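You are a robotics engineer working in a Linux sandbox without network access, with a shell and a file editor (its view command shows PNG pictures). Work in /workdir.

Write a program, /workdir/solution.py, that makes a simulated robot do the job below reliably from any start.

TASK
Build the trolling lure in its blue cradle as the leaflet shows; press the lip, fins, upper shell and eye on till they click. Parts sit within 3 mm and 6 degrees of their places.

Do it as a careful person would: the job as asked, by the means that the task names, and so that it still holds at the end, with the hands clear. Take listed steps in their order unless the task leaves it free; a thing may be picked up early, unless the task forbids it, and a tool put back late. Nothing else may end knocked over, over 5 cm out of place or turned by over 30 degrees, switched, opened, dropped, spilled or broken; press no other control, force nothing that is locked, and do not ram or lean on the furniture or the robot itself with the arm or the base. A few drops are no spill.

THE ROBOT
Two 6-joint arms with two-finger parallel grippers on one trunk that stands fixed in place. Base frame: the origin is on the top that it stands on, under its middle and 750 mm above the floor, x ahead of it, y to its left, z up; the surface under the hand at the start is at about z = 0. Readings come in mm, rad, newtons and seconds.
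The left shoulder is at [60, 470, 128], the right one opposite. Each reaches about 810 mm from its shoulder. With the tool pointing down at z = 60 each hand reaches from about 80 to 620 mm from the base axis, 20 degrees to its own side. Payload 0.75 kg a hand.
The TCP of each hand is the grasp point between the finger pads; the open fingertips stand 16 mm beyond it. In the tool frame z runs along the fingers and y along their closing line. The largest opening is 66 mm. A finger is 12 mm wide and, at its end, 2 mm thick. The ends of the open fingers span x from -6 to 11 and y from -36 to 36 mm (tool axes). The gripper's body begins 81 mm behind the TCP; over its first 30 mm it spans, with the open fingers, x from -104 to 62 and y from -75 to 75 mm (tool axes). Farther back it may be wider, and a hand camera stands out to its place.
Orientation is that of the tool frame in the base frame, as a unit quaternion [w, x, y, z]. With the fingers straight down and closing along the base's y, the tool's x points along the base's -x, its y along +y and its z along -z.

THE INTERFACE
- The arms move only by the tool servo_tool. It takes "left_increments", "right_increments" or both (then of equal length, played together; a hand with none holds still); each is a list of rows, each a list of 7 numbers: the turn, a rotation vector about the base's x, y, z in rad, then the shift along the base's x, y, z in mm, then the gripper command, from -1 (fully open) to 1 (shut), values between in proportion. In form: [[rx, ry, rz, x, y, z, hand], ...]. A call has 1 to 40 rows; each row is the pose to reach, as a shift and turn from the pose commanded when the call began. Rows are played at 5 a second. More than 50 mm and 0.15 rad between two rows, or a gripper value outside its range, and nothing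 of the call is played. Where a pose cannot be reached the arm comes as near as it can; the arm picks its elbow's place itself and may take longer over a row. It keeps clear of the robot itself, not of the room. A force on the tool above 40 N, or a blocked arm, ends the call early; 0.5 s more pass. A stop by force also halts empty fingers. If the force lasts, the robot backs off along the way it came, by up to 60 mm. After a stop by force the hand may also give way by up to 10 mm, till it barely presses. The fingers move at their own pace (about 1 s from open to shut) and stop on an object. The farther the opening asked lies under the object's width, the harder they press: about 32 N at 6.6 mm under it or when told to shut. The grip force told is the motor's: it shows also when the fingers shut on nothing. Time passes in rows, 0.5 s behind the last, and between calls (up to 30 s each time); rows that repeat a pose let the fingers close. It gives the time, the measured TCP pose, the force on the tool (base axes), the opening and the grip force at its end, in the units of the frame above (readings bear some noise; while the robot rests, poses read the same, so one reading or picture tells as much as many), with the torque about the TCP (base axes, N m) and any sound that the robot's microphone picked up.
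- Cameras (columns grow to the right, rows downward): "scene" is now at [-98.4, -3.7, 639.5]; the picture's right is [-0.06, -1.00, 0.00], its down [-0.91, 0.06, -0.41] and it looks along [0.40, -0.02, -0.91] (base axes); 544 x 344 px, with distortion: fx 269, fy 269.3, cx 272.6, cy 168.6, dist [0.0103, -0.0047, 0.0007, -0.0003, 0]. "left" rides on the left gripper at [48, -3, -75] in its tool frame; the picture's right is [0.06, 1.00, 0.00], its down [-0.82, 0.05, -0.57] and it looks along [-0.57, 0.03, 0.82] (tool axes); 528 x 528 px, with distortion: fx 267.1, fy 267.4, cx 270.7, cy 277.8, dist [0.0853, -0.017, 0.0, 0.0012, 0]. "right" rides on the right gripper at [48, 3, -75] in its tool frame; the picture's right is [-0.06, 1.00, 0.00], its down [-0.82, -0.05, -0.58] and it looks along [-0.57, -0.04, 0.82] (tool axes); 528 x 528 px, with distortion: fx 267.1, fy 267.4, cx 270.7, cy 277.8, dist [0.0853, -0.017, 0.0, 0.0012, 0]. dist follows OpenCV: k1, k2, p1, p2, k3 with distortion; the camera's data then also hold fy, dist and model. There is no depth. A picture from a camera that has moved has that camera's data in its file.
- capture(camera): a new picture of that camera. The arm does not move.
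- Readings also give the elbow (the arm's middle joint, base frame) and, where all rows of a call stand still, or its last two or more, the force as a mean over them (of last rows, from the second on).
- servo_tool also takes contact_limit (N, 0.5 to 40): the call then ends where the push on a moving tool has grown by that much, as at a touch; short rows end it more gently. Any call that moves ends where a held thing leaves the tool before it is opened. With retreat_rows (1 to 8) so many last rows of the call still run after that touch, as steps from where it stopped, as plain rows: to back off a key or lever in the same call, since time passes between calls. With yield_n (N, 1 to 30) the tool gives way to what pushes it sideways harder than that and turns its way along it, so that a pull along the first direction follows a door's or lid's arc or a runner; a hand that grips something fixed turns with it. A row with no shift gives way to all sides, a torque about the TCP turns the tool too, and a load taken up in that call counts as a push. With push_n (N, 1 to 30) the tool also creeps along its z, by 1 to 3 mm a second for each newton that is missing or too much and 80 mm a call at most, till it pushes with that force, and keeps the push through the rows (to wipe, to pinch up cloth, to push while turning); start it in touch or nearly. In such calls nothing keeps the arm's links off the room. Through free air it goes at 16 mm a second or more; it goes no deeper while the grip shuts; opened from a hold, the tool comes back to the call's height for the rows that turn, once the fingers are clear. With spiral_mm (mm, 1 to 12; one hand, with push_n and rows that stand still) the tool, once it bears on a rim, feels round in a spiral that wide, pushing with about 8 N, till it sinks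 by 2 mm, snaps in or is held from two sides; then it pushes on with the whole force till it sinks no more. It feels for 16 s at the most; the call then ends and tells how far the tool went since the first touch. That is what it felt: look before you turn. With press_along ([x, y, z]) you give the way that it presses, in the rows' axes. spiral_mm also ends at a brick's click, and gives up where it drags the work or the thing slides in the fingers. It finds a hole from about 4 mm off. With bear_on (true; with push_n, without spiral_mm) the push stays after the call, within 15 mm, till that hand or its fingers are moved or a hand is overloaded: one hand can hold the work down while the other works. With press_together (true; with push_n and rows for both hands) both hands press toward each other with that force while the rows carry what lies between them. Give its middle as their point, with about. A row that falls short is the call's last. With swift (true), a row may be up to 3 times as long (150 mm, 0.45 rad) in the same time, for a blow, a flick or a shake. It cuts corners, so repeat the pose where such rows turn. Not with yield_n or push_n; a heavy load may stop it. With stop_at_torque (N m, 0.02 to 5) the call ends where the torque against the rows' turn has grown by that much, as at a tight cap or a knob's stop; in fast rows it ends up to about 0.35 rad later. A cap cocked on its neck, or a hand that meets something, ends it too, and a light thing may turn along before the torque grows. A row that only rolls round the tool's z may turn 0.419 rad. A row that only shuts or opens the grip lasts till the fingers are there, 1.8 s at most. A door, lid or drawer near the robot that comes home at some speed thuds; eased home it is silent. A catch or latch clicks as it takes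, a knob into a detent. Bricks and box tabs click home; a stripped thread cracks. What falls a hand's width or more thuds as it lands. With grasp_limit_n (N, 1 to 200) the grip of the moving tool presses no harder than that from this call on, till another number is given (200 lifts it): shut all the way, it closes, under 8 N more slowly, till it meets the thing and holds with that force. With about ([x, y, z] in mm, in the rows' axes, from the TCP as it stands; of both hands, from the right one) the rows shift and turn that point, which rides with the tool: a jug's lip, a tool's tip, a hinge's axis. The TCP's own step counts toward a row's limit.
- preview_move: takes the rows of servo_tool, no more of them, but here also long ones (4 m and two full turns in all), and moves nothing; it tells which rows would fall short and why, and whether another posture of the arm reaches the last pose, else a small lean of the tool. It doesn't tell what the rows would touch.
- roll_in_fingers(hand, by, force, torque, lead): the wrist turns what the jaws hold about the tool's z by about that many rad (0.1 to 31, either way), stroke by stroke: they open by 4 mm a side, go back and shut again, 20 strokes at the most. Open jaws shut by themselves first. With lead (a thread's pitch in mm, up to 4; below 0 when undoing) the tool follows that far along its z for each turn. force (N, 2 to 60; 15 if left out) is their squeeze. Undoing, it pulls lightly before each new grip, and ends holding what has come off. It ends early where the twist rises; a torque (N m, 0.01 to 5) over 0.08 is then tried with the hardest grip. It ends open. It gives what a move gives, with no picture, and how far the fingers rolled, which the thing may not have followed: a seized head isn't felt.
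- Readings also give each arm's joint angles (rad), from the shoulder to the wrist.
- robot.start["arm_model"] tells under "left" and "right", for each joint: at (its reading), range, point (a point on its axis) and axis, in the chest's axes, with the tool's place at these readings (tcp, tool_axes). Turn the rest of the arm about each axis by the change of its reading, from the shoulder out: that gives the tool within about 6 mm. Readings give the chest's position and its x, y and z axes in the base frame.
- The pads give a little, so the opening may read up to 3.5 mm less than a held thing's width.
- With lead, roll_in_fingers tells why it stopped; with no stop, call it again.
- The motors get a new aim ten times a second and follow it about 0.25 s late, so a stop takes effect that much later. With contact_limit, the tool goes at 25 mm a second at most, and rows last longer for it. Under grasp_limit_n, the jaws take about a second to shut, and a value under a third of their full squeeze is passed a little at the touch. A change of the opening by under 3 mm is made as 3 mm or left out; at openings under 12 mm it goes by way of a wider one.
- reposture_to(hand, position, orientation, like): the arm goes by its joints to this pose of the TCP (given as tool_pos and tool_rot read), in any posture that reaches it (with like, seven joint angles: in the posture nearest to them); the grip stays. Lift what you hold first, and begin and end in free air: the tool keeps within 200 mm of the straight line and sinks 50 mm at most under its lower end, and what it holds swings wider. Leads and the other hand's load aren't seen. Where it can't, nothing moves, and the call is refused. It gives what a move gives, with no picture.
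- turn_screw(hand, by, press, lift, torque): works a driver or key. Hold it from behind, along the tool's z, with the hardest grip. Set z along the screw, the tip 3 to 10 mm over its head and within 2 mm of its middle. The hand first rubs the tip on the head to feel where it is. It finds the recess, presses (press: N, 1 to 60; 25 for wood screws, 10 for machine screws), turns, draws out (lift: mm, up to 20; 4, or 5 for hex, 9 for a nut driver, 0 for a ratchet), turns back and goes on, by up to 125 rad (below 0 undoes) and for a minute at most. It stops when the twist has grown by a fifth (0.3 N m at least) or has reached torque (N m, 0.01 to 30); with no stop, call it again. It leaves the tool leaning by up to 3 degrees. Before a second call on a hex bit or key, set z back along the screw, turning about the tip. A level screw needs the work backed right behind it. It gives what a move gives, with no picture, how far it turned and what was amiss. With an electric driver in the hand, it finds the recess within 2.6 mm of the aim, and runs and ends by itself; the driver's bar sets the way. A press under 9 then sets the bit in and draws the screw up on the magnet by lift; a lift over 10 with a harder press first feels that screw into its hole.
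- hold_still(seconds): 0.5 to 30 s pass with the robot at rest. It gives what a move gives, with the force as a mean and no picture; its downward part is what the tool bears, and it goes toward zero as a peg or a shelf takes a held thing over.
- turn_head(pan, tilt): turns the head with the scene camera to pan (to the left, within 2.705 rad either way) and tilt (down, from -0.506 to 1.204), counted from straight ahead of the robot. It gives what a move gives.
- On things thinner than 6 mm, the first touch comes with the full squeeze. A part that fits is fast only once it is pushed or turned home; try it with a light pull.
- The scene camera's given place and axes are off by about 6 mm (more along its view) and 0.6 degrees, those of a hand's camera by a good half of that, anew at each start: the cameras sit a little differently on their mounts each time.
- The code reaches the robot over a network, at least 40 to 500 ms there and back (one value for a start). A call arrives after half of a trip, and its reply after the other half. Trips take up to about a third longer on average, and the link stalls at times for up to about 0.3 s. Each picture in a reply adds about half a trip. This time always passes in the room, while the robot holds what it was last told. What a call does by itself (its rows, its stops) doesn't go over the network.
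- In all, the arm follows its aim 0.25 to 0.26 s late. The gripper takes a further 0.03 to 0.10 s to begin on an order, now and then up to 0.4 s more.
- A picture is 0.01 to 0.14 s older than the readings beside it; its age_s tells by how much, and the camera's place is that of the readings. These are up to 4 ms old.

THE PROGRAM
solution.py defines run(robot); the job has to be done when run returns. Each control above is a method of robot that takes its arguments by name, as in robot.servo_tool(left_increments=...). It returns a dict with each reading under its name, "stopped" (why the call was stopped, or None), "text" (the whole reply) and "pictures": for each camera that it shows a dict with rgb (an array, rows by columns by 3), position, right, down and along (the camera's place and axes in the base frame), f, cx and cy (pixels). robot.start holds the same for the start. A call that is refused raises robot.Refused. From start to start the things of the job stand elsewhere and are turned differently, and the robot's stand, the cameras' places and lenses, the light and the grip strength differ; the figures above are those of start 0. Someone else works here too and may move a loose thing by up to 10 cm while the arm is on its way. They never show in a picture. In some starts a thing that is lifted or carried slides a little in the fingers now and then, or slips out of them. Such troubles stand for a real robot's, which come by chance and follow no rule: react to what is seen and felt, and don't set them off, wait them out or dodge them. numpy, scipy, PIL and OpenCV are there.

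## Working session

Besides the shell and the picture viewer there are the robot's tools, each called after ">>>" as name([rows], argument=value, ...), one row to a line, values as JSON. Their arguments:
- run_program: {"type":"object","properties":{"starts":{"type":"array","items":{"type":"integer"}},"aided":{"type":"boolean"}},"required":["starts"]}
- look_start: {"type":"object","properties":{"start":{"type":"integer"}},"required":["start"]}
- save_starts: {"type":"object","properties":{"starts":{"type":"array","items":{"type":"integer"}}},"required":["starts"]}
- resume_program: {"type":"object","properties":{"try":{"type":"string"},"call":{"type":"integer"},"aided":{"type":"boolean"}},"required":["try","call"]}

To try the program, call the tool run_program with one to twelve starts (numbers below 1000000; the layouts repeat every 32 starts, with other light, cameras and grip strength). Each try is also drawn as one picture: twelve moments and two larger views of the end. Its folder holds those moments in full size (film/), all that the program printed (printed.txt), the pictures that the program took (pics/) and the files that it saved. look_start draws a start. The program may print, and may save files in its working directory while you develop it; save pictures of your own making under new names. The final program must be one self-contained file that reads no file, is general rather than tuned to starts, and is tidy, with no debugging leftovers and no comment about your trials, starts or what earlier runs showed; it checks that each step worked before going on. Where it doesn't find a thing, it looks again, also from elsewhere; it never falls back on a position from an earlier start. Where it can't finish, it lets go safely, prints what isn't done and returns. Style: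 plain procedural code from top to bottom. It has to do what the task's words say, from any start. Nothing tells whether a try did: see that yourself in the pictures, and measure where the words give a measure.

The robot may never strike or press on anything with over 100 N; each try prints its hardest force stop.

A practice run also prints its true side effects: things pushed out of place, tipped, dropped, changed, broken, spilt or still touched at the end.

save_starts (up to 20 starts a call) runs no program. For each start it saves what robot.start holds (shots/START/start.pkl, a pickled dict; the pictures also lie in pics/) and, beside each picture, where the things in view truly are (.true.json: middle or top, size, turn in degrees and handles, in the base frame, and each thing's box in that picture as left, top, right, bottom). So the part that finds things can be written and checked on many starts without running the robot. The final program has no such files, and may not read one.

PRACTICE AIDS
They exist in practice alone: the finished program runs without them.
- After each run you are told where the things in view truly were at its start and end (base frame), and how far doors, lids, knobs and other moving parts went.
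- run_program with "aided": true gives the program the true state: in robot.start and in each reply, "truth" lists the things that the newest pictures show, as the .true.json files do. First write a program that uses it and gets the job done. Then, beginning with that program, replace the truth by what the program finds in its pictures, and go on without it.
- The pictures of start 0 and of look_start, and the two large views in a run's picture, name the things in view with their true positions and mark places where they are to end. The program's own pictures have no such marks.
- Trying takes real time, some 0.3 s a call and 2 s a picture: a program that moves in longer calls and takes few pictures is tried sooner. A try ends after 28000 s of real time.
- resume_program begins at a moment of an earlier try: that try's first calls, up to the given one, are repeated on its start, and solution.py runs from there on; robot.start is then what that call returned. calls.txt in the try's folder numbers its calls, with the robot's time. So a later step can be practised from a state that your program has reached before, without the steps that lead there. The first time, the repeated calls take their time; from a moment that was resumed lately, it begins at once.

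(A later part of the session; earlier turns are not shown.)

>>> run_program(starts=[33,34,35,36,37,38,40,41,43,46], aided=true)

```text
start 33: the program ran to its end; ended at 905 s after 583 calls; force stops 4, the hardest at 40 N; side effects: none; picture: runs/021_start33/film.png
truly, at the start (base frame, mm): lower lure shell middle [318.0, 179.0, 24.0], turned -90.0 degrees; lead ballast weight middle [160.0, 295.0, 21.0], turned 25.0 degrees; lead ballast weight middle [357.0, 308.0, 21.0], turned 18.0 degrees; brass ballast weight middle [316.0, 320.0, 20.0], turned -152.0 degrees; brass ballast weight middle [159.0, 238.0, 20.0], turned 2.0 degrees; rattle ball middle [257.0, 349.0, 16.0], turned -132.0 degrees; rattle ball middle [370.0, 185.0, 6.0], turned 178.0 degrees; rattle ball middle [230.0, 191.0, 16.0], turned 136.0 degrees; hook swivel middle [240.0, 138.0, 23.0], turned -90.0 degrees; hook swivel middle [240.0, 76.0, 23.0], turned -90.0 degrees; hook swivel middle [240.0, 14.0, 23.0], turned -90.0 degrees; diving lip middle [208.0, -107.0, 26.0], turned 103.0 degrees; tail fin middle [113.0, -207.0, 24.0], turned -90.0 degrees; back fin middle [202.0, -185.0, 19.0], turned -104.0 degrees; belly fin middle [96.0, -145.0, 14.0], turned 48.0 degrees; upper lure shell middle [318.0, -90.0, 30.0], turned -90.0 degrees
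truly, at the end (base frame, mm): lower lure shell middle [146.0, 51.0, 34.0], turned -90.0 degrees; lead ballast weight middle [160.0, 294.0, 21.0], turned 25.0 degrees; lead ballast weight middle [357.0, 307.0, 21.0], turned 18.0 degrees; brass ballast weight middle [316.0, 319.0, 20.0], turned -152.0 degrees; brass ballast weight middle [159.0, 237.0, 20.0], turned 2.0 degrees; rattle ball middle [230.0, 190.0, 16.0], turned 136.0 degrees; hook swivel middle [240.0, 138.0, 23.0], turned -90.0 degrees; hook swivel middle [240.0, 76.0, 23.0], turned -90.0 degrees; hook swivel middle [240.0, 14.0, 23.0], turned -90.0 degrees; diving lip middle [208.0, -108.0, 26.0], turned 103.0 degrees; tail fin middle [146.0, -63.0, 44.0], turned -89.0 degrees; back fin middle [174.0, 24.0, 44.0], turned -90.0 degrees; belly fin middle [127.0, -31.0, 44.0], turned -91.0 degrees; upper lure shell middle [146.0, 51.0, 54.0], turned -90.0 degrees; lure eye middle [205.0, 143.0, 17.0], turned 70.0 degrees; paint box middle [299.0, -640.0, 8.0], turned -175.0 degrees
missing {'lead': 1, 'brass': 1, 'lip': 1}
lower shell True [False]; lip False []; belly fin True [False]; back fin True [False]; tail fin True [False]; upper shell True [False]; eye True [False]; calls 583 pics 147 sim t 905 real 1191 cpu 48

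start 34: the program ran to its end; ended at 981 s after 646 calls; force stops 4, the hardest at 42 N; side effects: none; picture: runs/021_start34/film.png
truly, at the start (base frame, mm): lower lure shell middle [318.0, 129.0, 24.0], turned -90.0 degrees; lead ballast weight middle [86.0, 285.0, 21.0], turned -32.0 degrees; lead ballast weight middle [191.0, 165.0, 21.0], turned 180.0 degrees; brass ballast weight middle [149.0, 322.0, 10.0], turned 98.0 degrees; brass ballast weight middle [131.0, 280.0, 20.0], turned -166.0 degrees; rattle ball middle [266.0, 328.0, 6.0], turned -143.0 degrees; rattle ball middle [268.0, 201.0, 16.0], turned -90.0 degrees; rattle ball middle [212.0, 100.0, 16.0], turned 168.0 degrees; hook swivel middle [240.0, 88.0, 23.0], turned -90.0 degrees; hook swivel middle [240.0, 26.0, 23.0], turned -90.0 degrees; hook swivel middle [240.0, -36.0, 23.0], turned -90.0 degrees; diving lip middle [246.0, -133.0, 31.0], turned -130.0 degrees; tail fin middle [53.0, -229.0, 9.0], turned -10.0 degrees; back fin middle [195.0, -262.0, 24.0], turned -173.0 degrees; belly fin middle [170.0, -158.0, 14.0], turned -79.0 degrees; upper lure shell middle [318.0, -140.0, 30.0], turned -90.0 degrees
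truly, at the end (base frame, mm): lower lure shell middle [146.0, 1.0, 34.0], turned -90.0 degrees; lead ballast weight middle [86.0, 285.0, 21.0], turned -32.0 degrees; lead ballast weight middle [191.0, 165.0, 21.0], turned 180.0 degrees; brass ballast weight middle [149.0, 322.0, 10.0], turned 98.0 degrees; brass ballast weight middle [131.0, 280.0, 20.0], turned -166.0 degrees; rattle ball middle [266.0, 328.0, 6.0], turned -143.0 degrees; rattle ball middle [267.0, 201.0, 16.0], turned -90.0 degrees; rattle ball middle [211.0, 100.0, 16.0], turned 168.0 degrees; hook swivel middle [240.0, 88.0, 23.0], turned -90.0 degrees; hook swivel middle [240.0, 26.0, 23.0], turned -90.0 degrees; hook swivel middle [240.0, -36.0, 23.0], turned -90.0 degrees; diving lip middle [102.0, 64.0, 23.0], turned -61.0 degrees; tail fin middle [146.0, -134.0, 21.0], turned -91.0 degrees; back fin middle [173.0, -26.0, 44.0], turned -90.0 degrees; belly fin middle [127.0, -81.0, 44.0], turned -88.0 degrees; upper lure shell middle [146.0, 1.0, 54.0], turned -90.0 degrees
missing {'lip': 1}
lower shell True [False]; lip True [False]; belly fin True [False]; back fin True [False]; tail fin True [False]; upper shell True [False]; eye True [False]; calls 646 pics 168 sim t 981 real 1346 cpu 51

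start 35: the program ran to its end; ended at 891 s after 593 calls; force stops 3, the hardest at 40 N; side effects: none; picture: runs/021_start35/film.png
truly, at the start (base frame, mm): lower lure shell middle [418.0, 129.0, 24.0], turned -90.0 degrees; lead ballast weight middle [239.0, 266.0, 21.0], turned -90.0 degrees; lead ballast weight middle [166.0, 194.0, 11.0], turned 41.0 degrees; brass ballast weight middle [353.0, 268.0, 20.0], turned 116.0 degrees; brass ballast weight middle [194.0, 236.0, 20.0], turned -23.0 degrees; rattle ball middle [326.0, 220.0, 24.0], turned -90.0 degrees; rattle ball middle [349.0, 169.0, 16.0], turned -19.0 degrees; hook swivel middle [340.0, 88.0, 23.0], turned -90.0 degrees; hook swivel middle [340.0, 26.0, 23.0], turned -90.0 degrees; hook swivel middle [340.0, -36.0, 23.0], turned -90.0 degrees; diving lip middle [346.0, -133.0, 31.0], turned -130.0 degrees; tail fin middle [221.0, -272.0, 24.0], turned 144.0 degrees; back fin middle [312.0, -307.0, 14.0], turned 81.0 degrees; belly fin middle [164.0, -141.0, 9.0], turned -128.0 degrees; upper lure shell middle [418.0, -140.0, 30.0], turned -90.0 degrees; lure eye middle [399.0, -277.0, 17.0], turned 70.0 degrees
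truly, at the end (base frame, mm): lower lure shell middle [245.0, -14.0, 39.0], turned -91.0 degrees; lead ballast weight middle [238.0, 265.0, 21.0], turned -90.0 degrees; lead ballast weight middle [166.0, 194.0, 11.0], turned 41.0 degrees; brass ballast weight middle [352.0, 267.0, 20.0], turned 116.0 degrees; brass ballast weight middle [194.0, 235.0, 20.0], turned -23.0 degrees; rattle ball middle [206.0, 151.0, 16.0], turned -69.0 degrees; rattle ball middle [326.0, 219.0, 24.0], turned -90.0 degrees; rattle ball middle [348.0, 168.0, 16.0], turned -19.0 degrees; hook swivel middle [340.0, 88.0, 23.0], turned -90.0 degrees; hook swivel middle [340.0, 26.0, 23.0], turned -90.0 degrees; hook swivel middle [340.0, -36.0, 23.0], turned -90.0 degrees; diving lip middle [222.0, 89.0, 42.0], turned -93.0 degrees; tail fin middle [245.0, -127.0, 58.0], turned -90.0 degrees; back fin middle [295.0, -42.0, 20.0], turned -75.0 degrees; belly fin middle [200.0, -96.0, 22.0], turned -59.0 degrees; upper lure shell middle [246.0, -13.0, 58.0], turned -91.0 degrees
missing {}
lower shell True [False]; lip True [False]; belly fin True [False]; back fin True [False]; tail fin True [False]; upper shell True [False]; eye True [False]; calls 593 pics 142 sim t 891 real 1271 cpu 48

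start 36: the program ran to its end; ended at 831 s after 487 calls; force stops 4, the hardest at 41 N; side effects: none; picture: runs/021_start36/film.png
truly, at the start (base frame, mm): lower lure shell middle [318.0, 129.0, 24.0], turned -90.0 degrees; lead ballast weight middle [300.0, 257.0, 21.0], turned 109.0 degrees; lead ballast weight middle [138.0, 299.0, 21.0], turned -150.0 degrees; brass ballast weight middle [197.0, 195.0, 20.0], turned 141.0 degrees; brass ballast weight middle [81.0, 162.0, 20.0], turned -64.0 degrees; rattle ball middle [270.0, 148.0, 16.0], turned -160.0 degrees; rattle ball middle [371.0, -59.0, 6.0], turned -145.0 degrees; hook swivel middle [240.0, 88.0, 23.0], turned -90.0 degrees; hook swivel middle [240.0, 26.0, 23.0], turned -90.0 degrees; hook swivel middle [240.0, -36.0, 23.0], turned -90.0 degrees; diving lip middle [246.0, -133.0, 31.0], turned -130.0 degrees; tail fin middle [137.0, -259.0, 14.0], turned -82.0 degrees; back fin middle [237.0, -316.0, 9.0], turned -174.0 degrees; belly fin middle [66.0, -97.0, 9.0], turned -144.0 degrees; upper lure shell middle [318.0, -140.0, 30.0], turned -90.0 degrees; lure eye middle [308.0, -289.0, 17.0], turned -43.0 degrees
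truly, at the end (base frame, mm): lower lure shell middle [146.0, 1.0, 34.0], turned -90.0 degrees; lead ballast weight middle [300.0, 256.0, 21.0], turned 109.0 degrees; lead ballast weight middle [138.0, 298.0, 21.0], turned -150.0 degrees; brass ballast weight middle [197.0, 194.0, 20.0], turned 141.0 degrees; brass ballast weight middle [81.0, 161.0, 20.0], turned -64.0 degrees; rattle ball middle [203.0, 165.0, 16.0], turned 151.0 degrees; rattle ball middle [270.0, 147.0, 16.0], turned -160.0 degrees; hook swivel middle [240.0, 88.0, 23.0], turned -90.0 degrees; hook swivel middle [240.0, 26.0, 23.0], turned -90.0 degrees; hook swivel middle [240.0, -36.0, 23.0], turned -90.0 degrees; diving lip middle [121.0, 103.0, 44.0], turned -90.0 degrees; tail fin middle [146.0, -113.0, 44.0], turned -90.0 degrees; back fin middle [174.0, -26.0, 44.0], turned -90.0 degrees; belly fin middle [127.0, -81.0, 44.0], turned -89.0 degrees; upper lure shell middle [146.0, 1.0, 54.0], turned -90.0 degrees; lure eye middle [152.0, 78.0, 68.0], turned -136.0 degrees
missing {'lead': 2}
lower shell True [False]; lip True [False]; belly fin True [False]; back fin True [False]; tail fin True [False]; upper shell True [False]; eye True [False]; calls 487 pics 112 sim t 831 real 1212 cpu 39

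start 37: the program ran to its end; ended at 1017 s after 588 calls; force stops 5, the hardest at 41 N; side effects: none; picture: runs/021_start37/film.png
truly, at the start (base frame, mm): lower lure shell middle [318.0, 179.0, 24.0], turned -90.0 degrees; lead ballast weight middle [65.0, 103.0, 11.0], turned -116.0 degrees; lead ballast weight middle [117.0, 211.0, 21.0], turned 63.0 degrees; brass ballast weight middle [96.0, 306.0, 20.0], turned 59.0 degrees; brass ballast weight middle [78.0, 24.0, 20.0], turned -99.0 degrees; rattle ball middle [370.0, 277.0, 6.0], turned -43.0 degrees; hook swivel middle [240.0, 138.0, 23.0], turned -90.0 degrees; hook swivel middle [240.0, 76.0, 23.0], turned -90.0 degrees; hook swivel middle [240.0, 14.0, 23.0], turned -90.0 degrees; diving lip middle [246.0, -83.0, 31.0], turned -130.0 degrees; tail fin middle [66.0, -146.0, 10.0], turned 52.0 degrees; back fin middle [191.0, -281.0, 7.0], turned -63.0 degrees; belly fin middle [172.0, -174.0, 14.0], turned 115.0 degrees; upper lure shell middle [318.0, -90.0, 30.0], turned -90.0 degrees; lure eye middle [193.0, -96.0, 17.0], turned -141.0 degrees; lure work board middle [218.0, 50.0, 15.0], turned -90.0 degrees
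truly, at the end (base frame, mm): lower lure shell middle [147.0, 51.0, 34.0], turned -90.0 degrees; lead ballast weight middle [65.0, 103.0, 11.0], turned -116.0 degrees; lead ballast weight middle [117.0, 211.0, 21.0], turned 63.0 degrees; brass ballast weight middle [96.0, 306.0, 20.0], turned 59.0 degrees; brass ballast weight middle [78.0, 24.0, 20.0], turned -99.0 degrees; hook swivel middle [240.0, 138.0, 23.0], turned -90.0 degrees; hook swivel middle [240.0, 76.0, 23.0], turned -90.0 degrees; hook swivel middle [240.0, 14.0, 23.0], turned -90.0 degrees; diving lip middle [122.0, 153.0, 44.0], turned -90.0 degrees; tail fin middle [145.0, -63.0, 45.0], turned -95.0 degrees; back fin middle [174.0, 24.0, 44.0], turned -89.0 degrees; belly fin middle [127.0, -30.0, 44.0], turned -92.0 degrees; upper lure shell middle [147.0, 51.0, 55.0], turned -90.0 degrees; lure eye middle [152.0, 137.0, 69.0], turned -30.0 degrees; paint box middle [299.0, -640.0, 8.0], turned -175.0 degrees; lure work board middle [218.0, 50.0, 15.0], turned -90.0 degrees
missing {}
lower shell True [False]; lip True [False]; belly fin True [False]; back fin True [False]; tail fin True [False]; upper shell True [False]; eye True [False]; calls 588 pics 128 sim t 1017 real 1559 cpu 41

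start 38: the program ran to its end; ended at 996 s after 637 calls; force stops 4, the hardest at 41 N; side effects: none; picture: runs/021_start38/film.png
truly, at the start (base frame, mm): lower lure shell middle [318.0, 79.0, 24.0], turned -90.0 degrees; lead ballast weight middle [213.0, 236.0, 21.0], turned 3.0 degrees; lead ballast weight middle [182.0, 101.0, 21.0], turned -176.0 degrees; brass ballast weight middle [320.0, 208.0, 20.0], turned -160.0 degrees; rattle ball middle [226.0, 170.0, 24.0], turned -90.0 degrees; rattle ball middle [295.0, -59.0, 16.0], turned 78.0 degrees; hook swivel middle [240.0, 38.0, 23.0], turned -90.0 degrees; hook swivel middle [240.0, -24.0, 23.0], turned -90.0 degrees; hook swivel middle [240.0, -86.0, 23.0], turned -90.0 degrees; diving lip middle [227.0, -227.0, 26.0], turned -15.0 degrees; tail fin middle [152.0, -252.0, 24.0], turned -75.0 degrees; back fin middle [205.0, -380.0, 4.0], turned 170.0 degrees; belly fin middle [76.0, -238.0, 14.0], turned 151.0 degrees; upper lure shell middle [318.0, -190.0, 30.0], turned -90.0 degrees; leaflet middle [476.0, -92.0, 133.0], turned -90.0 degrees; lure work board middle [218.0, -50.0, 15.0], turned -90.0 degrees
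truly, at the end (base frame, mm): lower lure shell middle [146.0, -49.0, 34.0], turned -90.0 degrees; lead ballast weight middle [213.0, 236.0, 21.0], turned 3.0 degrees; lead ballast weight middle [182.0, 101.0, 21.0], turned -176.0 degrees; brass ballast weight middle [320.0, 208.0, 20.0], turned -160.0 degrees; brass ballast weight middle [78.0, -5.0, 20.0], turned 0.0 degrees; rattle ball middle [121.0, 101.0, 16.0], turned -32.0 degrees; rattle ball middle [226.0, 170.0, 24.0], turned -90.0 degrees; hook swivel middle [246.0, 40.0, 22.0], turned -58.0 degrees; hook swivel middle [240.0, -24.0, 23.0], turned -90.0 degrees; hook swivel middle [240.0, -86.0, 23.0], turned -90.0 degrees; diving lip middle [227.0, -227.0, 26.0], turned -15.0 degrees; tail fin middle [146.0, -163.0, 44.0], turned -90.0 degrees; back fin middle [207.0, -381.0, 4.0], turned 171.0 degrees; belly fin middle [127.0, -130.0, 44.0], turned -91.0 degrees; upper lure shell middle [146.0, -49.0, 54.0], turned -90.0 degrees; lure eye middle [229.0, 22.0, 17.0], turned -31.0 degrees
missing {'lip': 1}
lower shell True [False]; lip False []; belly fin True [False]; back fin False [None]; tail fin True [False]; upper shell True [False]; eye True [False]; calls 637 pics 163 sim t 996 real 1513 cpu 54

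start 40: the program crashed; ended at 616 s after 308 calls; force stops 0; side effects: none; picture: runs/021_start40/film.png
truly, at the start (base frame, mm): lower lure shell middle [418.0, 29.0, 24.0], turned -90.0 degrees; lead ballast weight middle [177.0, -19.0, 21.0], turned 94.0 degrees; lead ballast weight middle [326.0, 151.0, 21.0], turned -52.0 degrees; brass ballast weight middle [151.0, 174.0, 5.0], turned -88.0 degrees; brass ballast weight middle [304.0, 203.0, 20.0], turned 92.0 degrees; rattle ball middle [294.0, 58.0, 16.0], turned -91.0 degrees; rattle ball middle [346.0, 63.0, 16.0], turned -72.0 degrees; rattle ball middle [364.0, 93.0, 16.0], turned 115.0 degrees; hook swivel middle [340.0, -12.0, 23.0], turned -90.0 degrees; hook swivel middle [340.0, -74.0, 23.0], turned -90.0 degrees; hook swivel middle [340.0, -136.0, 23.0], turned -90.0 degrees; diving lip middle [332.0, -220.0, 29.0], turned -94.0 degrees; tail fin middle [213.0, -357.0, 24.0], turned -90.0 degrees; back fin middle [305.0, -399.0, 14.0], turned 62.0 degrees; belly fin middle [220.0, -280.0, 14.0], turned 44.0 degrees; upper lure shell middle [418.0, -240.0, 30.0], turned -90.0 degrees
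truly, at the end (base frame, mm): lower lure shell middle [256.0, -103.0, 33.0], turned 179.0 degrees; lead ballast weight middle [177.0, -19.0, 21.0], turned 94.0 degrees; lead ballast weight middle [326.0, 151.0, 21.0], turned -52.0 degrees; brass ballast weight middle [151.0, 174.0, 5.0], turned -88.0 degrees; brass ballast weight middle [304.0, 203.0, 20.0], turned 92.0 degrees; hook swivel middle [340.0, -12.0, 23.0], turned -90.0 degrees; hook swivel middle [340.0, -74.0, 23.0], turned -90.0 degrees; diving lip middle [332.0, -221.0, 29.0], turned -94.0 degrees; tail fin middle [213.0, -357.0, 24.0], turned -90.0 degrees; back fin middle [305.0, -399.0, 14.0], turned 62.0 degrees; belly fin middle [219.0, -280.0, 14.0], turned 44.0 degrees; upper lure shell middle [418.0, -240.0, 30.0], turned -90.0 degrees; lure eye middle [386.0, -393.0, 17.0], turned -39.0 degrees; steel parts dish middle [579.0, 500.0, 21.0], turned 90.0 degrees; paint box middle [399.0, -790.0, 8.0], turned -175.0 degrees; art brush middle [594.0, -782.0, 126.0], turned 108.0 degrees
missing {'lip': 1}
lower shell False []; calls 308 pics 124 sim t 615 real 748 cpu 44
Traceback (most recent call last):
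  File "solution.py", line 1685, in run
    try: experiment(robot)
         ~~~~~~~~~~^^^^^^^
  File "solution.py", line 1725, in experiment
    ok = assemble(robot, kind, seat); report(kind, seat)
  File "solution.py", line 1628, in assemble
    goal = seat_pose(kind, seat)
  File "solution.py", line 1379, in seat_pose
    return CRADLE if kind == 'lower shell' else lure()['pose'] @ SEATS[kind][seat]
                                                ~~~~^^
  File "solution.py", line 1287, in lure
    return next(part for part in PARTS if part['kind'] == 'lower shell')
StopIteration

start 41: the program ran to its end; ended at 942 s after 564 calls; force stops 4, the hardest at 40 N; side effects: none; picture: runs/021_start41/film.png
truly, at the start (base frame, mm): lower lure shell middle [318.0, 179.0, 24.0], turned -90.0 degrees; lead ballast weight middle [129.0, 236.0, 21.0], turned -1.0 degrees; lead ballast weight middle [64.0, 147.0, 11.0], turned 1.0 degrees; brass ballast weight middle [220.0, 370.0, 5.0], turned -1.0 degrees; brass ballast weight middle [133.0, 338.0, 20.0], turned -13.0 degrees; rattle ball middle [320.0, 355.0, 16.0], turned -62.0 degrees; hook swivel middle [240.0, 138.0, 23.0], turned -90.0 degrees; hook swivel middle [240.0, 76.0, 23.0], turned -90.0 degrees; hook swivel middle [240.0, 14.0, 23.0], turned -90.0 degrees; diving lip middle [223.0, -120.0, 26.0], turned 72.0 degrees; tail fin middle [97.0, -223.0, 19.0], turned 79.0 degrees; back fin middle [208.0, -311.0, 4.0], turned -53.0 degrees; belly fin middle [137.0, -126.0, 14.0], turned 51.0 degrees; upper lure shell middle [318.0, -90.0, 30.0], turned -90.0 degrees; lure eye middle [237.0, -206.0, 17.0], turned 94.0 degrees; leaflet middle [491.0, 14.0, 133.0], turned -89.0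 degrees
truly, at the end (base frame, mm): lower lure shell middle [146.0, 51.0, 34.0], turned -90.0 degrees; lead ballast weight middle [129.0, 236.0, 21.0], turned -1.0 degrees; lead ballast weight middle [64.0, 147.0, 11.0], turned 1.0 degrees; brass ballast weight middle [220.0, 370.0, 5.0], turned -1.0 degrees; brass ballast weight middle [133.0, 338.0, 20.0], turned -13.0 degrees; rattle ball middle [226.0, 270.0, 24.0], turned -90.0 degrees; rattle ball middle [206.0, 212.0, 16.0], turned 17.0 degrees; hook swivel middle [243.0, 138.0, 23.0], turned -76.0 degrees; hook swivel middle [240.0, 76.0, 23.0], turned -90.0 degrees; hook swivel middle [240.0, 14.0, 23.0], turned -90.0 degrees; diving lip middle [262.0, -163.0, 12.0], turned 144.0 degrees; tail fin middle [146.0, -63.0, 44.0], turned -90.0 degrees; back fin middle [174.0, 24.0, 44.0], turned -90.0 degrees; belly fin middle [112.0, -73.0, 23.0], turned -129.0 degrees; upper lure shell middle [146.0, 51.0, 54.0], turned -90.0 degrees; lure eye middle [231.0, 128.0, 17.0], turned -7.0 degrees
missing {'lip': 1, 'tail fin': 1}
lower shell True [False]; lip False []; belly fin False []; back fin True [False]; tail fin True [False]; upper shell True [False]; eye True [False]; calls 564 pics 176 sim t 942 real 1201 cpu 55

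start 43: the program ran to its end; ended at 945 s after 644 calls; force stops 5, the hardest at 40 N; side effects: none; picture: runs/021_start43/film.png
truly, at the start (base frame, mm): lower lure shell middle [468.0, 29.0, 24.0], turned -90.0 degrees; lead ballast weight middle [455.0, 167.0, 21.0], turned -162.0 degrees; lead ballast weight middle [350.0, 86.0, 21.0], turned -12.0 degrees; brass ballast weight middle [368.0, 227.0, 10.0], turned 32.0 degrees; brass ballast weight middle [375.0, 196.0, 20.0], turned -72.0 degrees; rattle ball middle [376.0, 120.0, 24.0], turned -90.0 degrees; rattle ball middle [395.0, 79.0, 16.0], turned 115.0 degrees; hook swivel middle [390.0, -12.0, 23.0], turned -90.0 degrees; hook swivel middle [390.0, -74.0, 23.0], turned -90.0 degrees; hook swivel middle [390.0, -136.0, 23.0], turned -90.0 degrees; diving lip middle [378.0, -250.0, 26.0], turned -151.0 degrees; tail fin middle [216.0, -275.0, 9.0], turned 78.0 degrees; back fin middle [345.0, -452.0, 4.0], turned -75.0 degrees; belly fin middle [331.0, -311.0, 14.0], turned -42.0 degrees; upper lure shell middle [468.0, -240.0, 30.0], turned -90.0 degrees; lure eye middle [385.0, -371.0, 17.0], turned 50.0 degrees
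truly, at the end (base frame, mm): lower lure shell middle [296.0, -98.0, 34.0], turned -90.0 degrees; lead ballast weight middle [455.0, 167.0, 21.0], turned -162.0 degrees; lead ballast weight middle [350.0, 86.0, 21.0], turned -12.0 degrees; brass ballast weight middle [368.0, 227.0, 10.0], turned 32.0 degrees; brass ballast weight middle [375.0, 196.0, 20.0], turned -72.0 degrees; rattle ball middle [225.0, 90.0, 16.0], turned -53.0 degrees; hook swivel middle [390.0, -12.0, 23.0], turned -90.0 degrees; hook swivel middle [390.0, -74.0, 23.0], turned -90.0 degrees; diving lip middle [378.0, -250.0, 26.0], turned -151.0 degrees; tail fin middle [296.0, -212.0, 44.0], turned -90.0 degrees; back fin middle [324.0, -125.0, 44.0], turned -89.0 degrees; belly fin middle [277.0, -180.0, 44.0], turned -90.0 degrees; upper lure shell middle [296.0, -98.0, 54.0], turned -90.0 degrees; lure eye middle [302.0, -18.0, 62.0], turned 91.0 degrees; lure cradle middle [296.0, -97.0, 26.0], turned -90.0 degrees; lure work board middle [368.0, -100.0, 15.0], turned -90.0 degrees
missing {'lead': 1, 'lip': 1}
lower shell True [False]; lip False [None]; belly fin True [False]; back fin True [False]; tail fin True [False]; upper shell True [False]; eye True [False]; calls 644 pics 144 sim t 945 real 1446 cpu 47

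start 46: the program ran to its end; ended at 1022 s after 690 calls; force stops 6, the hardest at 42 N; side effects: none; picture: runs/021_start46/film.png
truly, at the start (base frame, mm): lower lure shell middle [318.0, 129.0, 24.0], turned -90.0 degrees; lead ballast weight middle [99.0, 239.0, 21.0], turned -161.0 degrees; lead ballast weight middle [191.0, 292.0, 21.0], turned 26.0 degrees; brass ballast weight middle [252.0, 284.0, 20.0], turned 167.0 degrees; brass ballast weight middle [283.0, 304.0, 20.0], turned -131.0 degrees; rattle ball middle [293.0, 187.0, 16.0], turned -167.0 degrees; rattle ball middle [268.0, 131.0, 16.0], turned -41.0 degrees; hook swivel middle [240.0, 88.0, 23.0], turned -90.0 degrees; hook swivel middle [240.0, 26.0, 23.0], turned -90.0 degrees; hook swivel middle [240.0, -36.0, 23.0], turned -90.0 degrees; diving lip middle [247.0, -142.0, 26.0], turned 141.0 degrees; tail fin middle [161.0, -263.0, 19.0], turned 178.0 degrees; back fin middle [192.0, -358.0, 4.0], turned -16.0 degrees; belly fin middle [63.0, -172.0, 9.0], turned -139.0 degrees; upper lure shell middle [318.0, -140.0, 30.0], turned -90.0 degrees; lure eye middle [270.0, -333.0, 7.0], turned 124.0 degrees
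truly, at the end (base frame, mm): lower lure shell middle [147.0, -6.0, 37.0], turned -90.0 degrees; lead ballast weight middle [99.0, 239.0, 21.0], turned -161.0 degrees; lead ballast weight middle [191.0, 291.0, 21.0], turned 26.0 degrees; brass ballast weight middle [252.0, 284.0, 20.0], turned 167.0 degrees; brass ballast weight middle [283.0, 304.0, 20.0], turned -131.0 degrees; rattle ball middle [197.0, 179.0, 16.0], turned 134.0 degrees; hook swivel middle [240.0, 88.0, 23.0], turned -90.0 degrees; hook swivel middle [240.0, 26.0, 23.0], turned -90.0 degrees; hook swivel middle [241.0, -36.0, 23.0], turned -90.0 degrees; diving lip middle [121.0, 97.0, 42.0], turned -91.0 degrees; tail fin middle [147.0, -119.0, 52.0], turned -90.0 degrees; back fin middle [175.0, -32.0, 48.0], turned -89.0 degrees; belly fin middle [128.0, -87.0, 50.0], turned -91.0 degrees; upper lure shell middle [147.0, -5.0, 56.0], turned -90.0 degrees; lure eye middle [152.0, 75.0, 61.0], turned 150.0 degrees; steel parts dish middle [479.0, 600.0, 21.0], turned 90.0 degrees
missing {}
lower shell True [False]; lip True [False]; belly fin True [False]; back fin True [False]; tail fin True [False]; upper shell True [False]; eye True [False]; calls 690 pics 144 sim t 1022 real 1620 cpu 47
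```

```bash
cd /workdir; cat runs/021_*/trace.txt | grep " reply " | cut -d' ' -f2- | sed 's/[0-9.]\+/N/g' | sort | uniq -c | sort -rn | cut -c1-250 | head; grep -E "=====|press|reply|TRUE|seat|low " runs/021_start36/trace.txt | cut -c1-130
```

```text
   2458 reply servo_tool {'stops so far': 'N, the hardest at N N'}
     30 reply servo_tool {'stopped': 'stopped in row N (right hand): the force on the tool passed its limit at N N (the readings are from after the stop); the commanded pose is now the measured one', 'stops so far': 'N, the hardest at N N', 'stopped 
     21 reply servo_tool {'heard': 'snap', 'stops so far': 'N, the hardest at N N'}
      5 reply servo_tool {'heard': 'snap, snap', 'stops so far': 'N, the hardest at N N'}
      5 reply servo_tool {'heard': 'snap'}
      4 reply servo_tool {'stopped': 'stopped in row N (right hand): the force on the tool passed its limit at N N (the readings are from after the stop); the commanded pose is now the measured one', 'heard': 'pop', 'stops so far': 'N, the hardest at
      3 reply servo_tool {'stopped': 'stopped in row N (right hand): the force on the tool passed its limit at N N (the readings are from after the stop); the commanded pose is now the measured one', 'heard': 'snap', 'stops so far': 'N, the hardest a
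      2 reply servo_tool {'stopped': 'stopped in row N (left hand): the force on the tool passed its limit at N N (the readings are from after the stop); the commanded pose is now the measured one', 'stops so far': 'N, the hardest at N N', 'stopped i
      2 reply servo_tool {'heard': 'pop', 'stops so far': 'N, the hardest at N N'}
      1 reply servo_tool {'stopped': 'stopped in row N (right hand): the held thing left the tool; the commanded pose is now the measured one', 'stopped in row N (right hand)': 'the held thing left the tool; the commanded pose is now the measured one
68 ===== lower shell 0
93 low [ 0.17 0.38 13.89] 1.80
94 low [-0.04 0.38 10.9 ] 2.20
95 low [-0.24 0.58 7. ] 0.00
96 low [-0.22 1.09 2.01] 2.50
97 low [-0.2 0.55 0.35] 3.90
102 seat [0.1 0.6 0. ] r[ 0.1 -0.1 -0. ] 0.83
102 TRUE (array([-72., 2., 34.]), -90.0, 0) (array([-72., 2., 34.]), -90.0, 0)
102 ===== lip 0
138 low [-0.71 0.27 7.03] 1.50
139 low [-0.39 0.74 6.99] 4.60
140 low [-0.31 0.84 6.87] 6.80
161 low [0.84 0.61 9.35] 1.30
162 low [-0.52 -0.25 3.57] 1.40
163 low [-0.42 0.09 0.85] 5.90
164 press 8 [-86.73 92.35 45.35] [ 1. 7. 16.]
165 press 14 [-86.82 91.93 45.27] [ 2. 12. 23.]
166 reply servo_tool {'heard': 'snap'}
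166 press 19 [-86.59 91.01 44.88] [ 2. 16. 28.]
167 press 24 [-86.47 90.97 44.81] [ 2. 18. 33.]
168 reply servo_tool {'stopped': 'stopped in row 3 (right hand): the force on the tool passed its limit at 40 N (the readings are 
168 press 29 [-86.77 91.04 46.04] [ 1. -1. 6.]
169 reply servo_tool {'stops so far': '1, the hardest at 40 N'}
170 reply servo_tool {'stops so far': '1, the hardest at 40 N'}
171 reply servo_tool {'stops so far': '1, the hardest at 40 N'}
172 reply servo_tool {'stops so far': '1, the hardest at 40 N'}
174 seat [-0.4 0.1 0.2] r[-2. -2.8 -1.4] 0.71
174 TRUE (array([-97., 104., 43.]), -91.0, 7) (array([-72., 1., 37.]), -90.0, 2)
174 ===== belly fin 0
175 reply servo_tool {'stops so far': '1, the hardest at 40 N'}
176 reply servo_tool {'stops so far': '1, the hardest at 40 N'}
177 reply servo_tool {'stops so far': '1, the hardest at 40 N'}
178 reply servo_tool {'stops so far': '1, the hardest at 40 N'}
180 reply servo_tool {'stops so far': '1, the hardest at 40 N'}
181 reply servo_tool {'stops so far': '1, the hardest at 40 N'}
182 reply servo_tool {'stops so far': '1, the hardest at 40 N'}
184 reply servo_tool {'stops so far': '1, the hardest at 40 N'}
185 reply servo_tool {'stops so far': '1, the hardest at 40 N'}
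187 reply servo_tool {'stops so far': '1, the hardest at 40 N'}
189 reply servo_tool {'stops so far': '1, the hardest at 40 N'}
191 reply servo_tool {'stops so far': '1, the hardest at 40 N'}
193 reply servo_tool {'stops so far': '1, the hardest at 40 N'}
194 reply servo_tool {'stops so far': '1, the hardest at 40 N'}
195 reply servo_tool {'stops so far': '1, the hardest at 40 N'}
196 reply servo_tool {'stops so far': '1, the hardest at 40 N'}
197 reply servo_tool {'stops so far': '1, the hardest at 40 N'}
198 reply servo_tool {'stops so far': '1, the hardest at 40 N'}
199 reply servo_tool {'stops so far': '1, the hardest at 40 N'}
200 reply servo_tool {'stops so far': '1, the hardest at 40 N'}
201 reply servo_tool {'stops so far': '1, the hardest at 40 N'}
202 reply servo_tool {'stops so far': '1, the hardest at 40 N'}
203 reply servo_tool {'stops so far': '1, the hardest at 40 N'}
204 reply servo_tool {'stops so far': '1, the hardest at 40 N'}
205 reply servo_tool {'stops so far': '1, the hardest at 40 N'}
206 reply servo_tool {'stops so far': '1, the hardest at 40 N'}
207 reply servo_tool {'stops so far': '1, the hardest at 40 N'}
208 reply servo_tool {'stops so far': '1, the hardest at 40 N'}
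211 reply servo_tool {'stops so far': '1, the hardest at 40 N'}
212 reply servo_tool {'stops so far': '1, the hardest at 40 N'}
213 reply servo_tool {'stops so far': '1, the hardest at 40 N'}
214 reply servo_tool {'stops so far': '1, the hardest at 40 N'}
215 reply servo_tool {'stops so far': '1, the hardest at 40 N'}
218 reply servo_tool {'stops so far': '1, the hardest at 40 N'}
218 low [0.6 0.14 7.01] -0.40
219 reply servo_tool {'stops so far': '1, the hardest at 40 N'}
219 low [-0. -0.12 3.09] -0.10
220 reply servo_tool {'stops so far': '1, the hardest at 40 N'}
220 low [ 0. -0.26 1.36] 3.40
221 reply servo_tool {'stops so far': '1, the hardest at 40 N'}
221 press 8 [-77.85 -72.72 49.92] [ 1. 3. 11.]
222 reply servo_tool {'stops so far': '1, the hardest at 40 N'}
222 press 14 [-77.83 -72.56 49.39] [ 3. 5. 24.]
223 reply servo_tool {'stops so far': '1, the hardest at 40 N'}
223 press 19 [-77.46 -72.68 47.09] [ 3. 8. 27.]
224 reply servo_tool {'heard': 'snap', 'stops so far': '1, the hardest at 40 N'}
224 press 24 [-77.42 -72.72 46.64] [ 1. 6. 34.]
225 reply servo_tool {'stopped': 'stopped in row 4 (right hand): the force on the tool passed its limit at 41 N (the readings are 
225 press 29 [-77.87 -72.61 47.47] [-1. -2. 1.]
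226 reply servo_tool {'stops so far': '2, the hardest at 41 N'}
227 reply servo_tool {'stops so far': '2, the hardest at 41 N'}
228 reply servo_tool {'stops so far': '2, the hardest at 41 N'}
229 reply servo_tool {'stops so far': '2, the hardest at 41 N'}
231 seat [ 0.4 -0.1 0.1] r[-0.7 2.6 1.2] 0.75
231 TRUE (array([-91., -80., 45.]), -90.0, 0) (array([-72., 2., 34.]), -90.0, 0)
231 ===== back fin 0
232 reply servo_tool {'stops so far': '2, the hardest at 41 N'}
234 reply servo_tool {'stops so far': '2, the hardest at 41 N'}
236 reply servo_tool {'stops so far': '2, the hardest at 41 N'}
237 reply servo_tool {'stops so far': '2, the hardest at 41 N'}
238 reply servo_tool {'stops so far': '2, the hardest at 41 N'}
239 reply servo_tool {'stops so far': '2, the hardest at 41 N'}
240 reply servo_tool {'stops so far': '2, the hardest at 41 N'}
241 reply servo_tool {'stops so far': '2, the hardest at 41 N'}
242 reply servo_tool {'stops so far': '2, the hardest at 41 N'}
243 reply servo_tool {'stops so far': '2, the hardest at 41 N'}
244 reply servo_tool {'stops so far': '2, the hardest at 41 N'}
245 reply servo_tool {'stops so far': '2, the hardest at 41 N'}
246 reply servo_tool {'stops so far': '2, the hardest at 41 N'}
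247 reply servo_tool {'stops so far': '2, the hardest at 41 N'}
248 reply servo_tool {'stops so far': '2, the hardest at 41 N'}
249 reply servo_tool {'stops so far': '2, the hardest at 41 N'}
250 reply servo_tool {'stops so far': '2, the hardest at 41 N'}
253 reply servo_tool {'stops so far': '2, the hardest at 41 N'}
254 reply servo_tool {'stops so far': '2, the hardest at 41 N'}
255 reply servo_tool {'stops so far': '2, the hardest at 41 N'}
256 reply servo_tool {'stops so far': '2, the hardest at 41 N'}
257 reply servo_tool {'stops so far': '2, the hardest at 41 N'}
258 reply servo_tool {'stops so far': '2, the hardest at 41 N'}
259 reply servo_tool {'stops so far': '2, the hardest at 41 N'}
260 reply servo_tool {'stops so far': '2, the hardest at 41 N'}
261 reply servo_tool {'stops so far': '2, the hardest at 41 N'}
264 reply servo_tool {'stops so far': '2, the hardest at 41 N'}
265 reply servo_tool {'stops so far': '2, the hardest at 41 N'}
266 reply servo_tool {'stops so far': '2, the hardest at 41 N'}
267 reply servo_tool {'stops so far': '2, the hardest at 41 N'}
268 reply servo_tool {'stops so far': '2, the hardest at 41 N'}
269 reply servo_tool {'stops so far': '2, the hardest at 41 N'}
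270 reply servo_tool {'stops so far': '2, the hardest at 41 N'}
273 reply servo_tool {'stops so far': '2, the hardest at 41 N'}
273 low [0.01 0.68 7.15] 1.20
274 reply servo_tool {'stops so far': '2, the hardest at 41 N'}
274 low [ 0.23 -0.74 3.27] 1.80
275 reply servo_tool {'stops so far': '2, the hardest at 41 N'}
275 low [ 0.01 -0.72 1.57] 8.70
276 reply servo_tool {'stops so far': '2, the hardest at 41 N'}
276 press 8 [-58.28 -22.89 47.36] [ 1. 8. 13.]
277 reply servo_tool {'stops so far': '2, the hardest at 41 N'}
277 press 14 [-58.39 -22.98 47.16] [ 2. 12. 18.]
278 reply servo_tool {'heard': 'snap', 'stops so far': '2, the hardest at 41 N'}
278 press 19 [-58.57 -22.76 46.37] [ 2. 14. 23.]
279 reply servo_tool {'stops so far': '2, the hardest at 41 N'}
279 press 24 [-58.58 -22.82 46.27] [ 1. 14. 28.]
280 reply servo_tool {'stops so far': '2, the hardest at 41 N'}
280 press 29 [-58.58 -22.89 46.27] [ 2. 14. 29.]
281 reply servo_tool {'stops so far': '2, the hardest at 41 N'}
282 reply servo_tool {'stops so far': '2, the hardest at 41 N'}
283 reply servo_tool {'stops so far': '2, the hardest at 41 N'}
284 reply servo_tool {'stops so far': '2, the hardest at 41 N'}
286 seat [-0.2 -0. -0.4] r[-0.2 -1.1 0.1] 0.60
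286 TRUE (array([-44., -25., 44.]), -90.0, 0) (array([-72., 2., 34.]), -90.0, 0)
286 ===== tail fin 0
287 reply servo_tool {'stops so far': '2, the hardest at 41 N'}
288 reply servo_tool {'stops so far': '2, the hardest at 41 N'}
290 reply servo_tool {'stops so far': '2, the hardest at 41 N'}
292 reply servo_tool {'stops so far': '2, the hardest at 41 N'}
293 reply servo_tool {'stops so far': '2, the hardest at 41 N'}
294 reply servo_tool {'stops so far': '2, the hardest at 41 N'}
295 reply servo_tool {'stops so far': '2, the hardest at 41 N'}
296 reply servo_tool {'stops so far': '2, the hardest at 41 N'}
297 reply servo_tool {'stops so far': '2, the hardest at 41 N'}
298 reply servo_tool {'stops so far': '2, the hardest at 41 N'}
299 reply servo_tool {'stops so far': '2, the hardest at 41 N'}
300 reply servo_tool {'stops so far': '2, the hardest at 41 N'}
301 reply servo_tool {'stops so far': '2, the hardest at 41 N'}
302 reply servo_tool {'stops so far': '2, the hardest at 41 N'}
305 reply servo_tool {'stops so far': '2, the hardest at 41 N'}
306 reply servo_tool {'stops so far': '2, the hardest at 41 N'}
307 reply servo_tool {'stops so far': '2, the hardest at 41 N'}
308 reply servo_tool {'stops so far': '2, the hardest at 41 N'}
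309 reply servo_tool {'stops so far': '2, the hardest at 41 N'}
310 reply servo_tool {'stops so far': '2, the hardest at 41 N'}
311 reply servo_tool {'stops so far': '2, the hardest at 41 N'}
312 reply servo_tool {'stops so far': '2, the hardest at 41 N'}
313 reply servo_tool {'stops so far': '2, the hardest at 41 N'}
316 reply servo_tool {'stops so far': '2, the hardest at 41 N'}
316 low [ 0.29 -0.38 6.3 ] 0.70
317 reply servo_tool {'stops so far': '2, the hardest at 41 N'}
317 low [-0.07 -0.46 3.67] 0.60
318 reply servo_tool {'stops so far': '2, the hardest at 41 N'}
318 low [-0.18 -0.45 2.13] 9.80
319 reply servo_tool {'stops so far': '2, the hardest at 41 N'}
319 press 8 [-72.41 -93.29 48.85] [ 2. 4. 16.]
320 reply servo_tool {'heard': 'snap', 'stops so far': '2, the hardest at 41 N'}
320 press 14 [-72.11 -93.07 47.7 ] [ 2. 8. 20.]
321 reply servo_tool {'stops so far': '2, the hardest at 41 N'}
321 press 19 [-72.1 -93.55 46.45] [ 2. 7. 22.]
322 reply servo_tool {'stops so far': '2, the hardest at 41 N'}
322 press 24 [-71.99 -93.73 45. ] [ 2. 9. 30.]
323 reply servo_tool {'stops so far': '2, the hardest at 41 N'}
323 press 29 [-72.11 -93.79 44.8 ] [ 2. 9. 40.]
324 reply servo_tool {'stops so far': '2, the hardest at 41 N'}
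325 reply servo_tool {'stops so far': '2, the hardest at 41 N'}
326 reply servo_tool {'stops so far': '2, the hardest at 41 N'}
327 reply servo_tool {'stops so far': '2, the hardest at 41 N'}
329 seat [0. 0.4 0.8] r[ 0.5 -0.6 -0. ] 0.76
329 TRUE (array([ -72., -113., 44.]), -90.0, 0) (array([-72., 1., 34.]), -90.0, 0)
329 ===== upper shell 0
330 reply servo_tool {'stops so far': '2, the hardest at 41 N'}
331 reply servo_tool {'stops so far': '2, the hardest at 41 N'}
333 reply servo_tool {'stops so far': '2, the hardest at 41 N'}
335 reply servo_tool {'stops so far': '2, the hardest at 41 N'}
336 reply servo_tool {'stops so far': '2, the hardest at 41 N'}
337 reply servo_tool {'stops so far': '2, the hardest at 41 N'}
338 reply servo_tool {'stops so far': '2, the hardest at 41 N'}
339 reply servo_tool {'stops so far': '2, the hardest at 41 N'}
340 reply servo_tool {'stops so far': '2, the hardest at 41 N'}
341 reply servo_tool {'stops so far': '2, the hardest at 41 N'}
342 reply servo_tool {'stops so far': '2, the hardest at 41 N'}
343 reply servo_tool {'stops so far': '2, the hardest at 41 N'}
344 reply servo_tool {'stops so far': '2, the hardest at 41 N'}
345 reply servo_tool {'stops so far': '2, the hardest at 41 N'}
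346 reply servo_tool {'stops so far': '2, the hardest at 41 N'}
347 reply servo_tool {'stops so far': '2, the hardest at 41 N'}
348 reply servo_tool {'stops so far': '2, the hardest at 41 N'}
349 reply servo_tool {'stops so far': '2, the hardest at 41 N'}
350 reply servo_tool {'stops so far': '2, the hardest at 41 N'}
351 reply servo_tool {'stops so far': '2, the hardest at 41 N'}
352 reply servo_tool {'stops so far': '2, the hardest at 41 N'}
355 reply servo_tool {'stops so far': '2, the hardest at 41 N'}
356 reply servo_tool {'stops so far': '2, the hardest at 41 N'}
357 reply servo_tool {'stops so far': '2, the hardest at 41 N'}
358 reply servo_tool {'stops so far': '2, the hardest at 41 N'}
359 reply servo_tool {'stops so far': '2, the hardest at 41 N'}
360 reply servo_tool {'stops so far': '2, the hardest at 41 N'}
361 reply servo_tool {'stops so far': '2, the hardest at 41 N'}
362 reply servo_tool {'stops so far': '2, the hardest at 41 N'}
363 reply servo_tool {'stops so far': '2, the hardest at 41 N'}
364 reply servo_tool {'stops so far': '2, the hardest at 41 N'}
365 reply servo_tool {'stops so far': '2, the hardest at 41 N'}
366 reply servo_tool {'stops so far': '2, the hardest at 41 N'}
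369 reply servo_tool {'stops so far': '2, the hardest at 41 N'}
370 reply servo_tool {'stops so far': '2, the hardest at 41 N'}
371 reply servo_tool {'stops so far': '2, the hardest at 41 N'}
372 reply servo_tool {'stops so far': '2, the hardest at 41 N'}
373 reply servo_tool {'stops so far': '2, the hardest at 41 N'}
374 reply servo_tool {'stops so far': '2, the hardest at 41 N'}
375 reply servo_tool {'stops so far': '2, the hardest at 41 N'}
378 reply servo_tool {'stops so far': '2, the hardest at 41 N'}
378 low [ 0.1 0.27 11.34] 1.00
379 reply servo_tool {'stops so far': '2, the hardest at 41 N'}
379 low [-0.59 -0.31 8.43] 1.10
380 reply servo_tool {'stops so far': '2, the hardest at 41 N'}
380 low [-1.17 -0.81 5.39] 0.80
381 reply servo_tool {'stops so far': '2, the hardest at 41 N'}
381 low [-0.59 0.29 1.32] 12.30
382 reply servo_tool {'stops so far': '2, the hardest at 41 N'}
382 press 8 [-72.64 32.14 48.76] [ 1. 4. 17.]
383 reply servo_tool {'heard': 'snap', 'stops so far': '2, the hardest at 41 N'}
383 press 14 [-72.46 31.74 48.05] [ 2. 11. 22.]
384 reply servo_tool {'heard': 'snap, snap', 'stops so far': '2, the hardest at 41 N'}
384 press 19 [-72.38 31.74 47.63] [ 2. 15. 25.]
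385 reply servo_tool {'stops so far': '2, the hardest at 41 N'}
385 press 24 [-72.38 31.52 47.53] [ 3. 16. 30.]
386 reply servo_tool {'stopped': 'stopped in row 6 (right hand): the force on the tool passed its limit at 40 N (the readings are 
386 press 29 [-72.47 31.35 47.41] [-0. 0. 4.]
387 reply servo_tool {'stops so far': '3, the hardest at 41 N'}
388 reply servo_tool {'stops so far': '3, the hardest at 41 N'}
389 reply servo_tool {'stops so far': '3, the hardest at 41 N'}
390 reply servo_tool {'stops so far': '3, the hardest at 41 N'}
392 seat [-0.4 -0.6 0.4] r[ 0.1 -2.2 0.5] 0.62
392 TRUE (array([-72., 1., 54.]), -90.0, 0) (array([-72., 1., 34.]), -90.0, 0)
392 ===== eye 0
393 reply servo_tool {'stops so far': '3, the hardest at 41 N'}
394 reply servo_tool {'stops so far': '3, the hardest at 41 N'}
395 reply servo_tool {'stops so far': '3, the hardest at 41 N'}
397 reply servo_tool {'stops so far': '3, the hardest at 41 N'}
399 reply servo_tool {'stops so far': '3, the hardest at 41 N'}
400 reply servo_tool {'stops so far': '3, the hardest at 41 N'}
401 reply servo_tool {'stops so far': '3, the hardest at 41 N'}
402 reply servo_tool {'stops so far': '3, the hardest at 41 N'}
403 reply servo_tool {'stops so far': '3, the hardest at 41 N'}
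404 reply servo_tool {'stops so far': '3, the hardest at 41 N'}
405 reply servo_tool {'stops so far': '3, the hardest at 41 N'}
406 reply servo_tool {'stops so far': '3, the hardest at 41 N'}
407 reply servo_tool {'stops so far': '3, the hardest at 41 N'}
408 reply servo_tool {'stops so far': '3, the hardest at 41 N'}
409 reply servo_tool {'stops so far': '3, the hardest at 41 N'}
410 reply servo_tool {'stops so far': '3, the hardest at 41 N'}
411 reply servo_tool {'stops so far': '3, the hardest at 41 N'}
412 reply servo_tool {'stops so far': '3, the hardest at 41 N'}
413 reply servo_tool {'stops so far': '3, the hardest at 41 N'}
416 reply servo_tool {'stops so far': '3, the hardest at 41 N'}
417 reply servo_tool {'stops so far': '3, the hardest at 41 N'}
418 reply servo_tool {'stops so far': '3, the hardest at 41 N'}
419 reply servo_tool {'stops so far': '3, the hardest at 41 N'}
420 reply servo_tool {'stops so far': '3, the hardest at 41 N'}
421 reply servo_tool {'stops so far': '3, the hardest at 41 N'}
422 reply servo_tool {'stops so far': '3, the hardest at 41 N'}
423 reply servo_tool {'stops so far': '3, the hardest at 41 N'}
426 reply servo_tool {'stops so far': '3, the hardest at 41 N'}
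426 low [-0.22 0.2 5.94] 2.80
427 reply servo_tool {'stops so far': '3, the hardest at 41 N'}
427 low [-0.22 0.76 5.92] 6.20
428 reply servo_tool {'stops so far': '3, the hardest at 41 N'}
429 reply servo_tool {'stops so far': '3, the hardest at 41 N'}
430 reply servo_tool {'stops so far': '3, the hardest at 41 N'}
431 reply servo_tool {'stops so far': '3, the hardest at 41 N'}
432 reply servo_tool {'stops so far': '3, the hardest at 41 N'}
435 reply servo_tool {'stops so far': '3, the hardest at 41 N'}
436 reply servo_tool {'stops so far': '3, the hardest at 41 N'}
437 reply servo_tool {'stops so far': '3, the hardest at 41 N'}
438 reply servo_tool {'stops so far': '3, the hardest at 41 N'}
441 reply servo_tool {'stops so far': '3, the hardest at 41 N'}
441 low [-0.14 0.29 5.52] 2.60
442 reply servo_tool {'stops so far': '3, the hardest at 41 N'}
442 low [0.06 0.55 5.4 ] 11.30
443 reply servo_tool {'stops so far': '3, the hardest at 41 N'}
444 reply servo_tool {'stops so far': '3, the hardest at 41 N'}
445 reply servo_tool {'stops so far': '3, the hardest at 41 N'}
446 reply servo_tool {'stops so far': '3, the hardest at 41 N'}
447 reply servo_tool {'stops so far': '3, the hardest at 41 N'}
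450 reply servo_tool {'stops so far': '3, the hardest at 41 N'}
451 reply servo_tool {'stops so far': '3, the hardest at 41 N'}
452 reply servo_tool {'stops so far': '3, the hardest at 41 N'}
453 reply servo_tool {'stops so far': '3, the hardest at 41 N'}
456 reply servo_tool {'stops so far': '3, the hardest at 41 N'}
456 low [0.28 0.25 5.99] 3.10
457 reply servo_tool {'stops so far': '3, the hardest at 41 N'}
457 low [0.28 0.46 5.87] 6.80
458 reply servo_tool {'stops so far': '3, the hardest at 41 N'}
459 reply servo_tool {'stops so far': '3, the hardest at 41 N'}
460 reply servo_tool {'stops so far': '3, the hardest at 41 N'}
461 reply servo_tool {'stops so far': '3, the hardest at 41 N'}
462 reply servo_tool {'stops so far': '3, the hardest at 41 N'}
465 reply servo_tool {'stops so far': '3, the hardest at 41 N'}
466 reply servo_tool {'stops so far': '3, the hardest at 41 N'}
467 reply servo_tool {'stops so far': '3, the hardest at 41 N'}
468 reply servo_tool {'stops so far': '3, the hardest at 41 N'}
471 reply servo_tool {'stops so far': '3, the hardest at 41 N'}
471 low [ 0.55 -0.16 6.03] 4.00
472 reply servo_tool {'stops so far': '3, the hardest at 41 N'}
472 low [0.46 0.92 5.42] 9.40
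473 reply servo_tool {'stops so far': '3, the hardest at 41 N'}
474 reply servo_tool {'stops so far': '3, the hardest at 41 N'}
475 reply servo_tool {'stops so far': '3, the hardest at 41 N'}
475 press 8 [-65.08 80.79 68.14] [-0. 0. 8.]
476 reply servo_tool {'stops so far': '3, the hardest at 41 N'}
476 press 14 [-65.2 80.13 67.43] [ 0. 5. 24.]
477 reply servo_tool {'stops so far': '3, the hardest at 41 N'}
477 press 19 [-65.31 79.25 64.23] [ 2. 5. 25.]
478 reply servo_tool {'stops so far': '3, the hardest at 41 N'}
478 press 24 [-65.06 78.64 61.23] [ 2. 12. 36.]
479 reply servo_tool {'stopped': 'stopped in row 4 (right hand): the force on the tool passed its limit at 40 N (the readings are 
479 press 29 [-65.34 78.29 61.62] [-1. -4. -1.]
480 reply servo_tool {'stops so far': '4, the hardest at 41 N'}
481 reply servo_tool {'stops so far': '4, the hardest at 41 N'}
482 reply servo_tool {'stops so far': '4, the hardest at 41 N'}
483 reply servo_tool {'stops so far': '4, the hardest at 41 N'}
485 seat [ 0.3 -1.8 3.9] r[ 1.1 0.7 -0.4] 0.36
485 TRUE (array([-66., 78., 68.]), -136.0, 0) (array([-72., 1., 34.]), -90.0, 0)
486 reply servo_tool {'stops so far': '4, the hardest at 41 N'}
487 reply servo_tool {'stops so far': '4, the hardest at 41 N'}
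```

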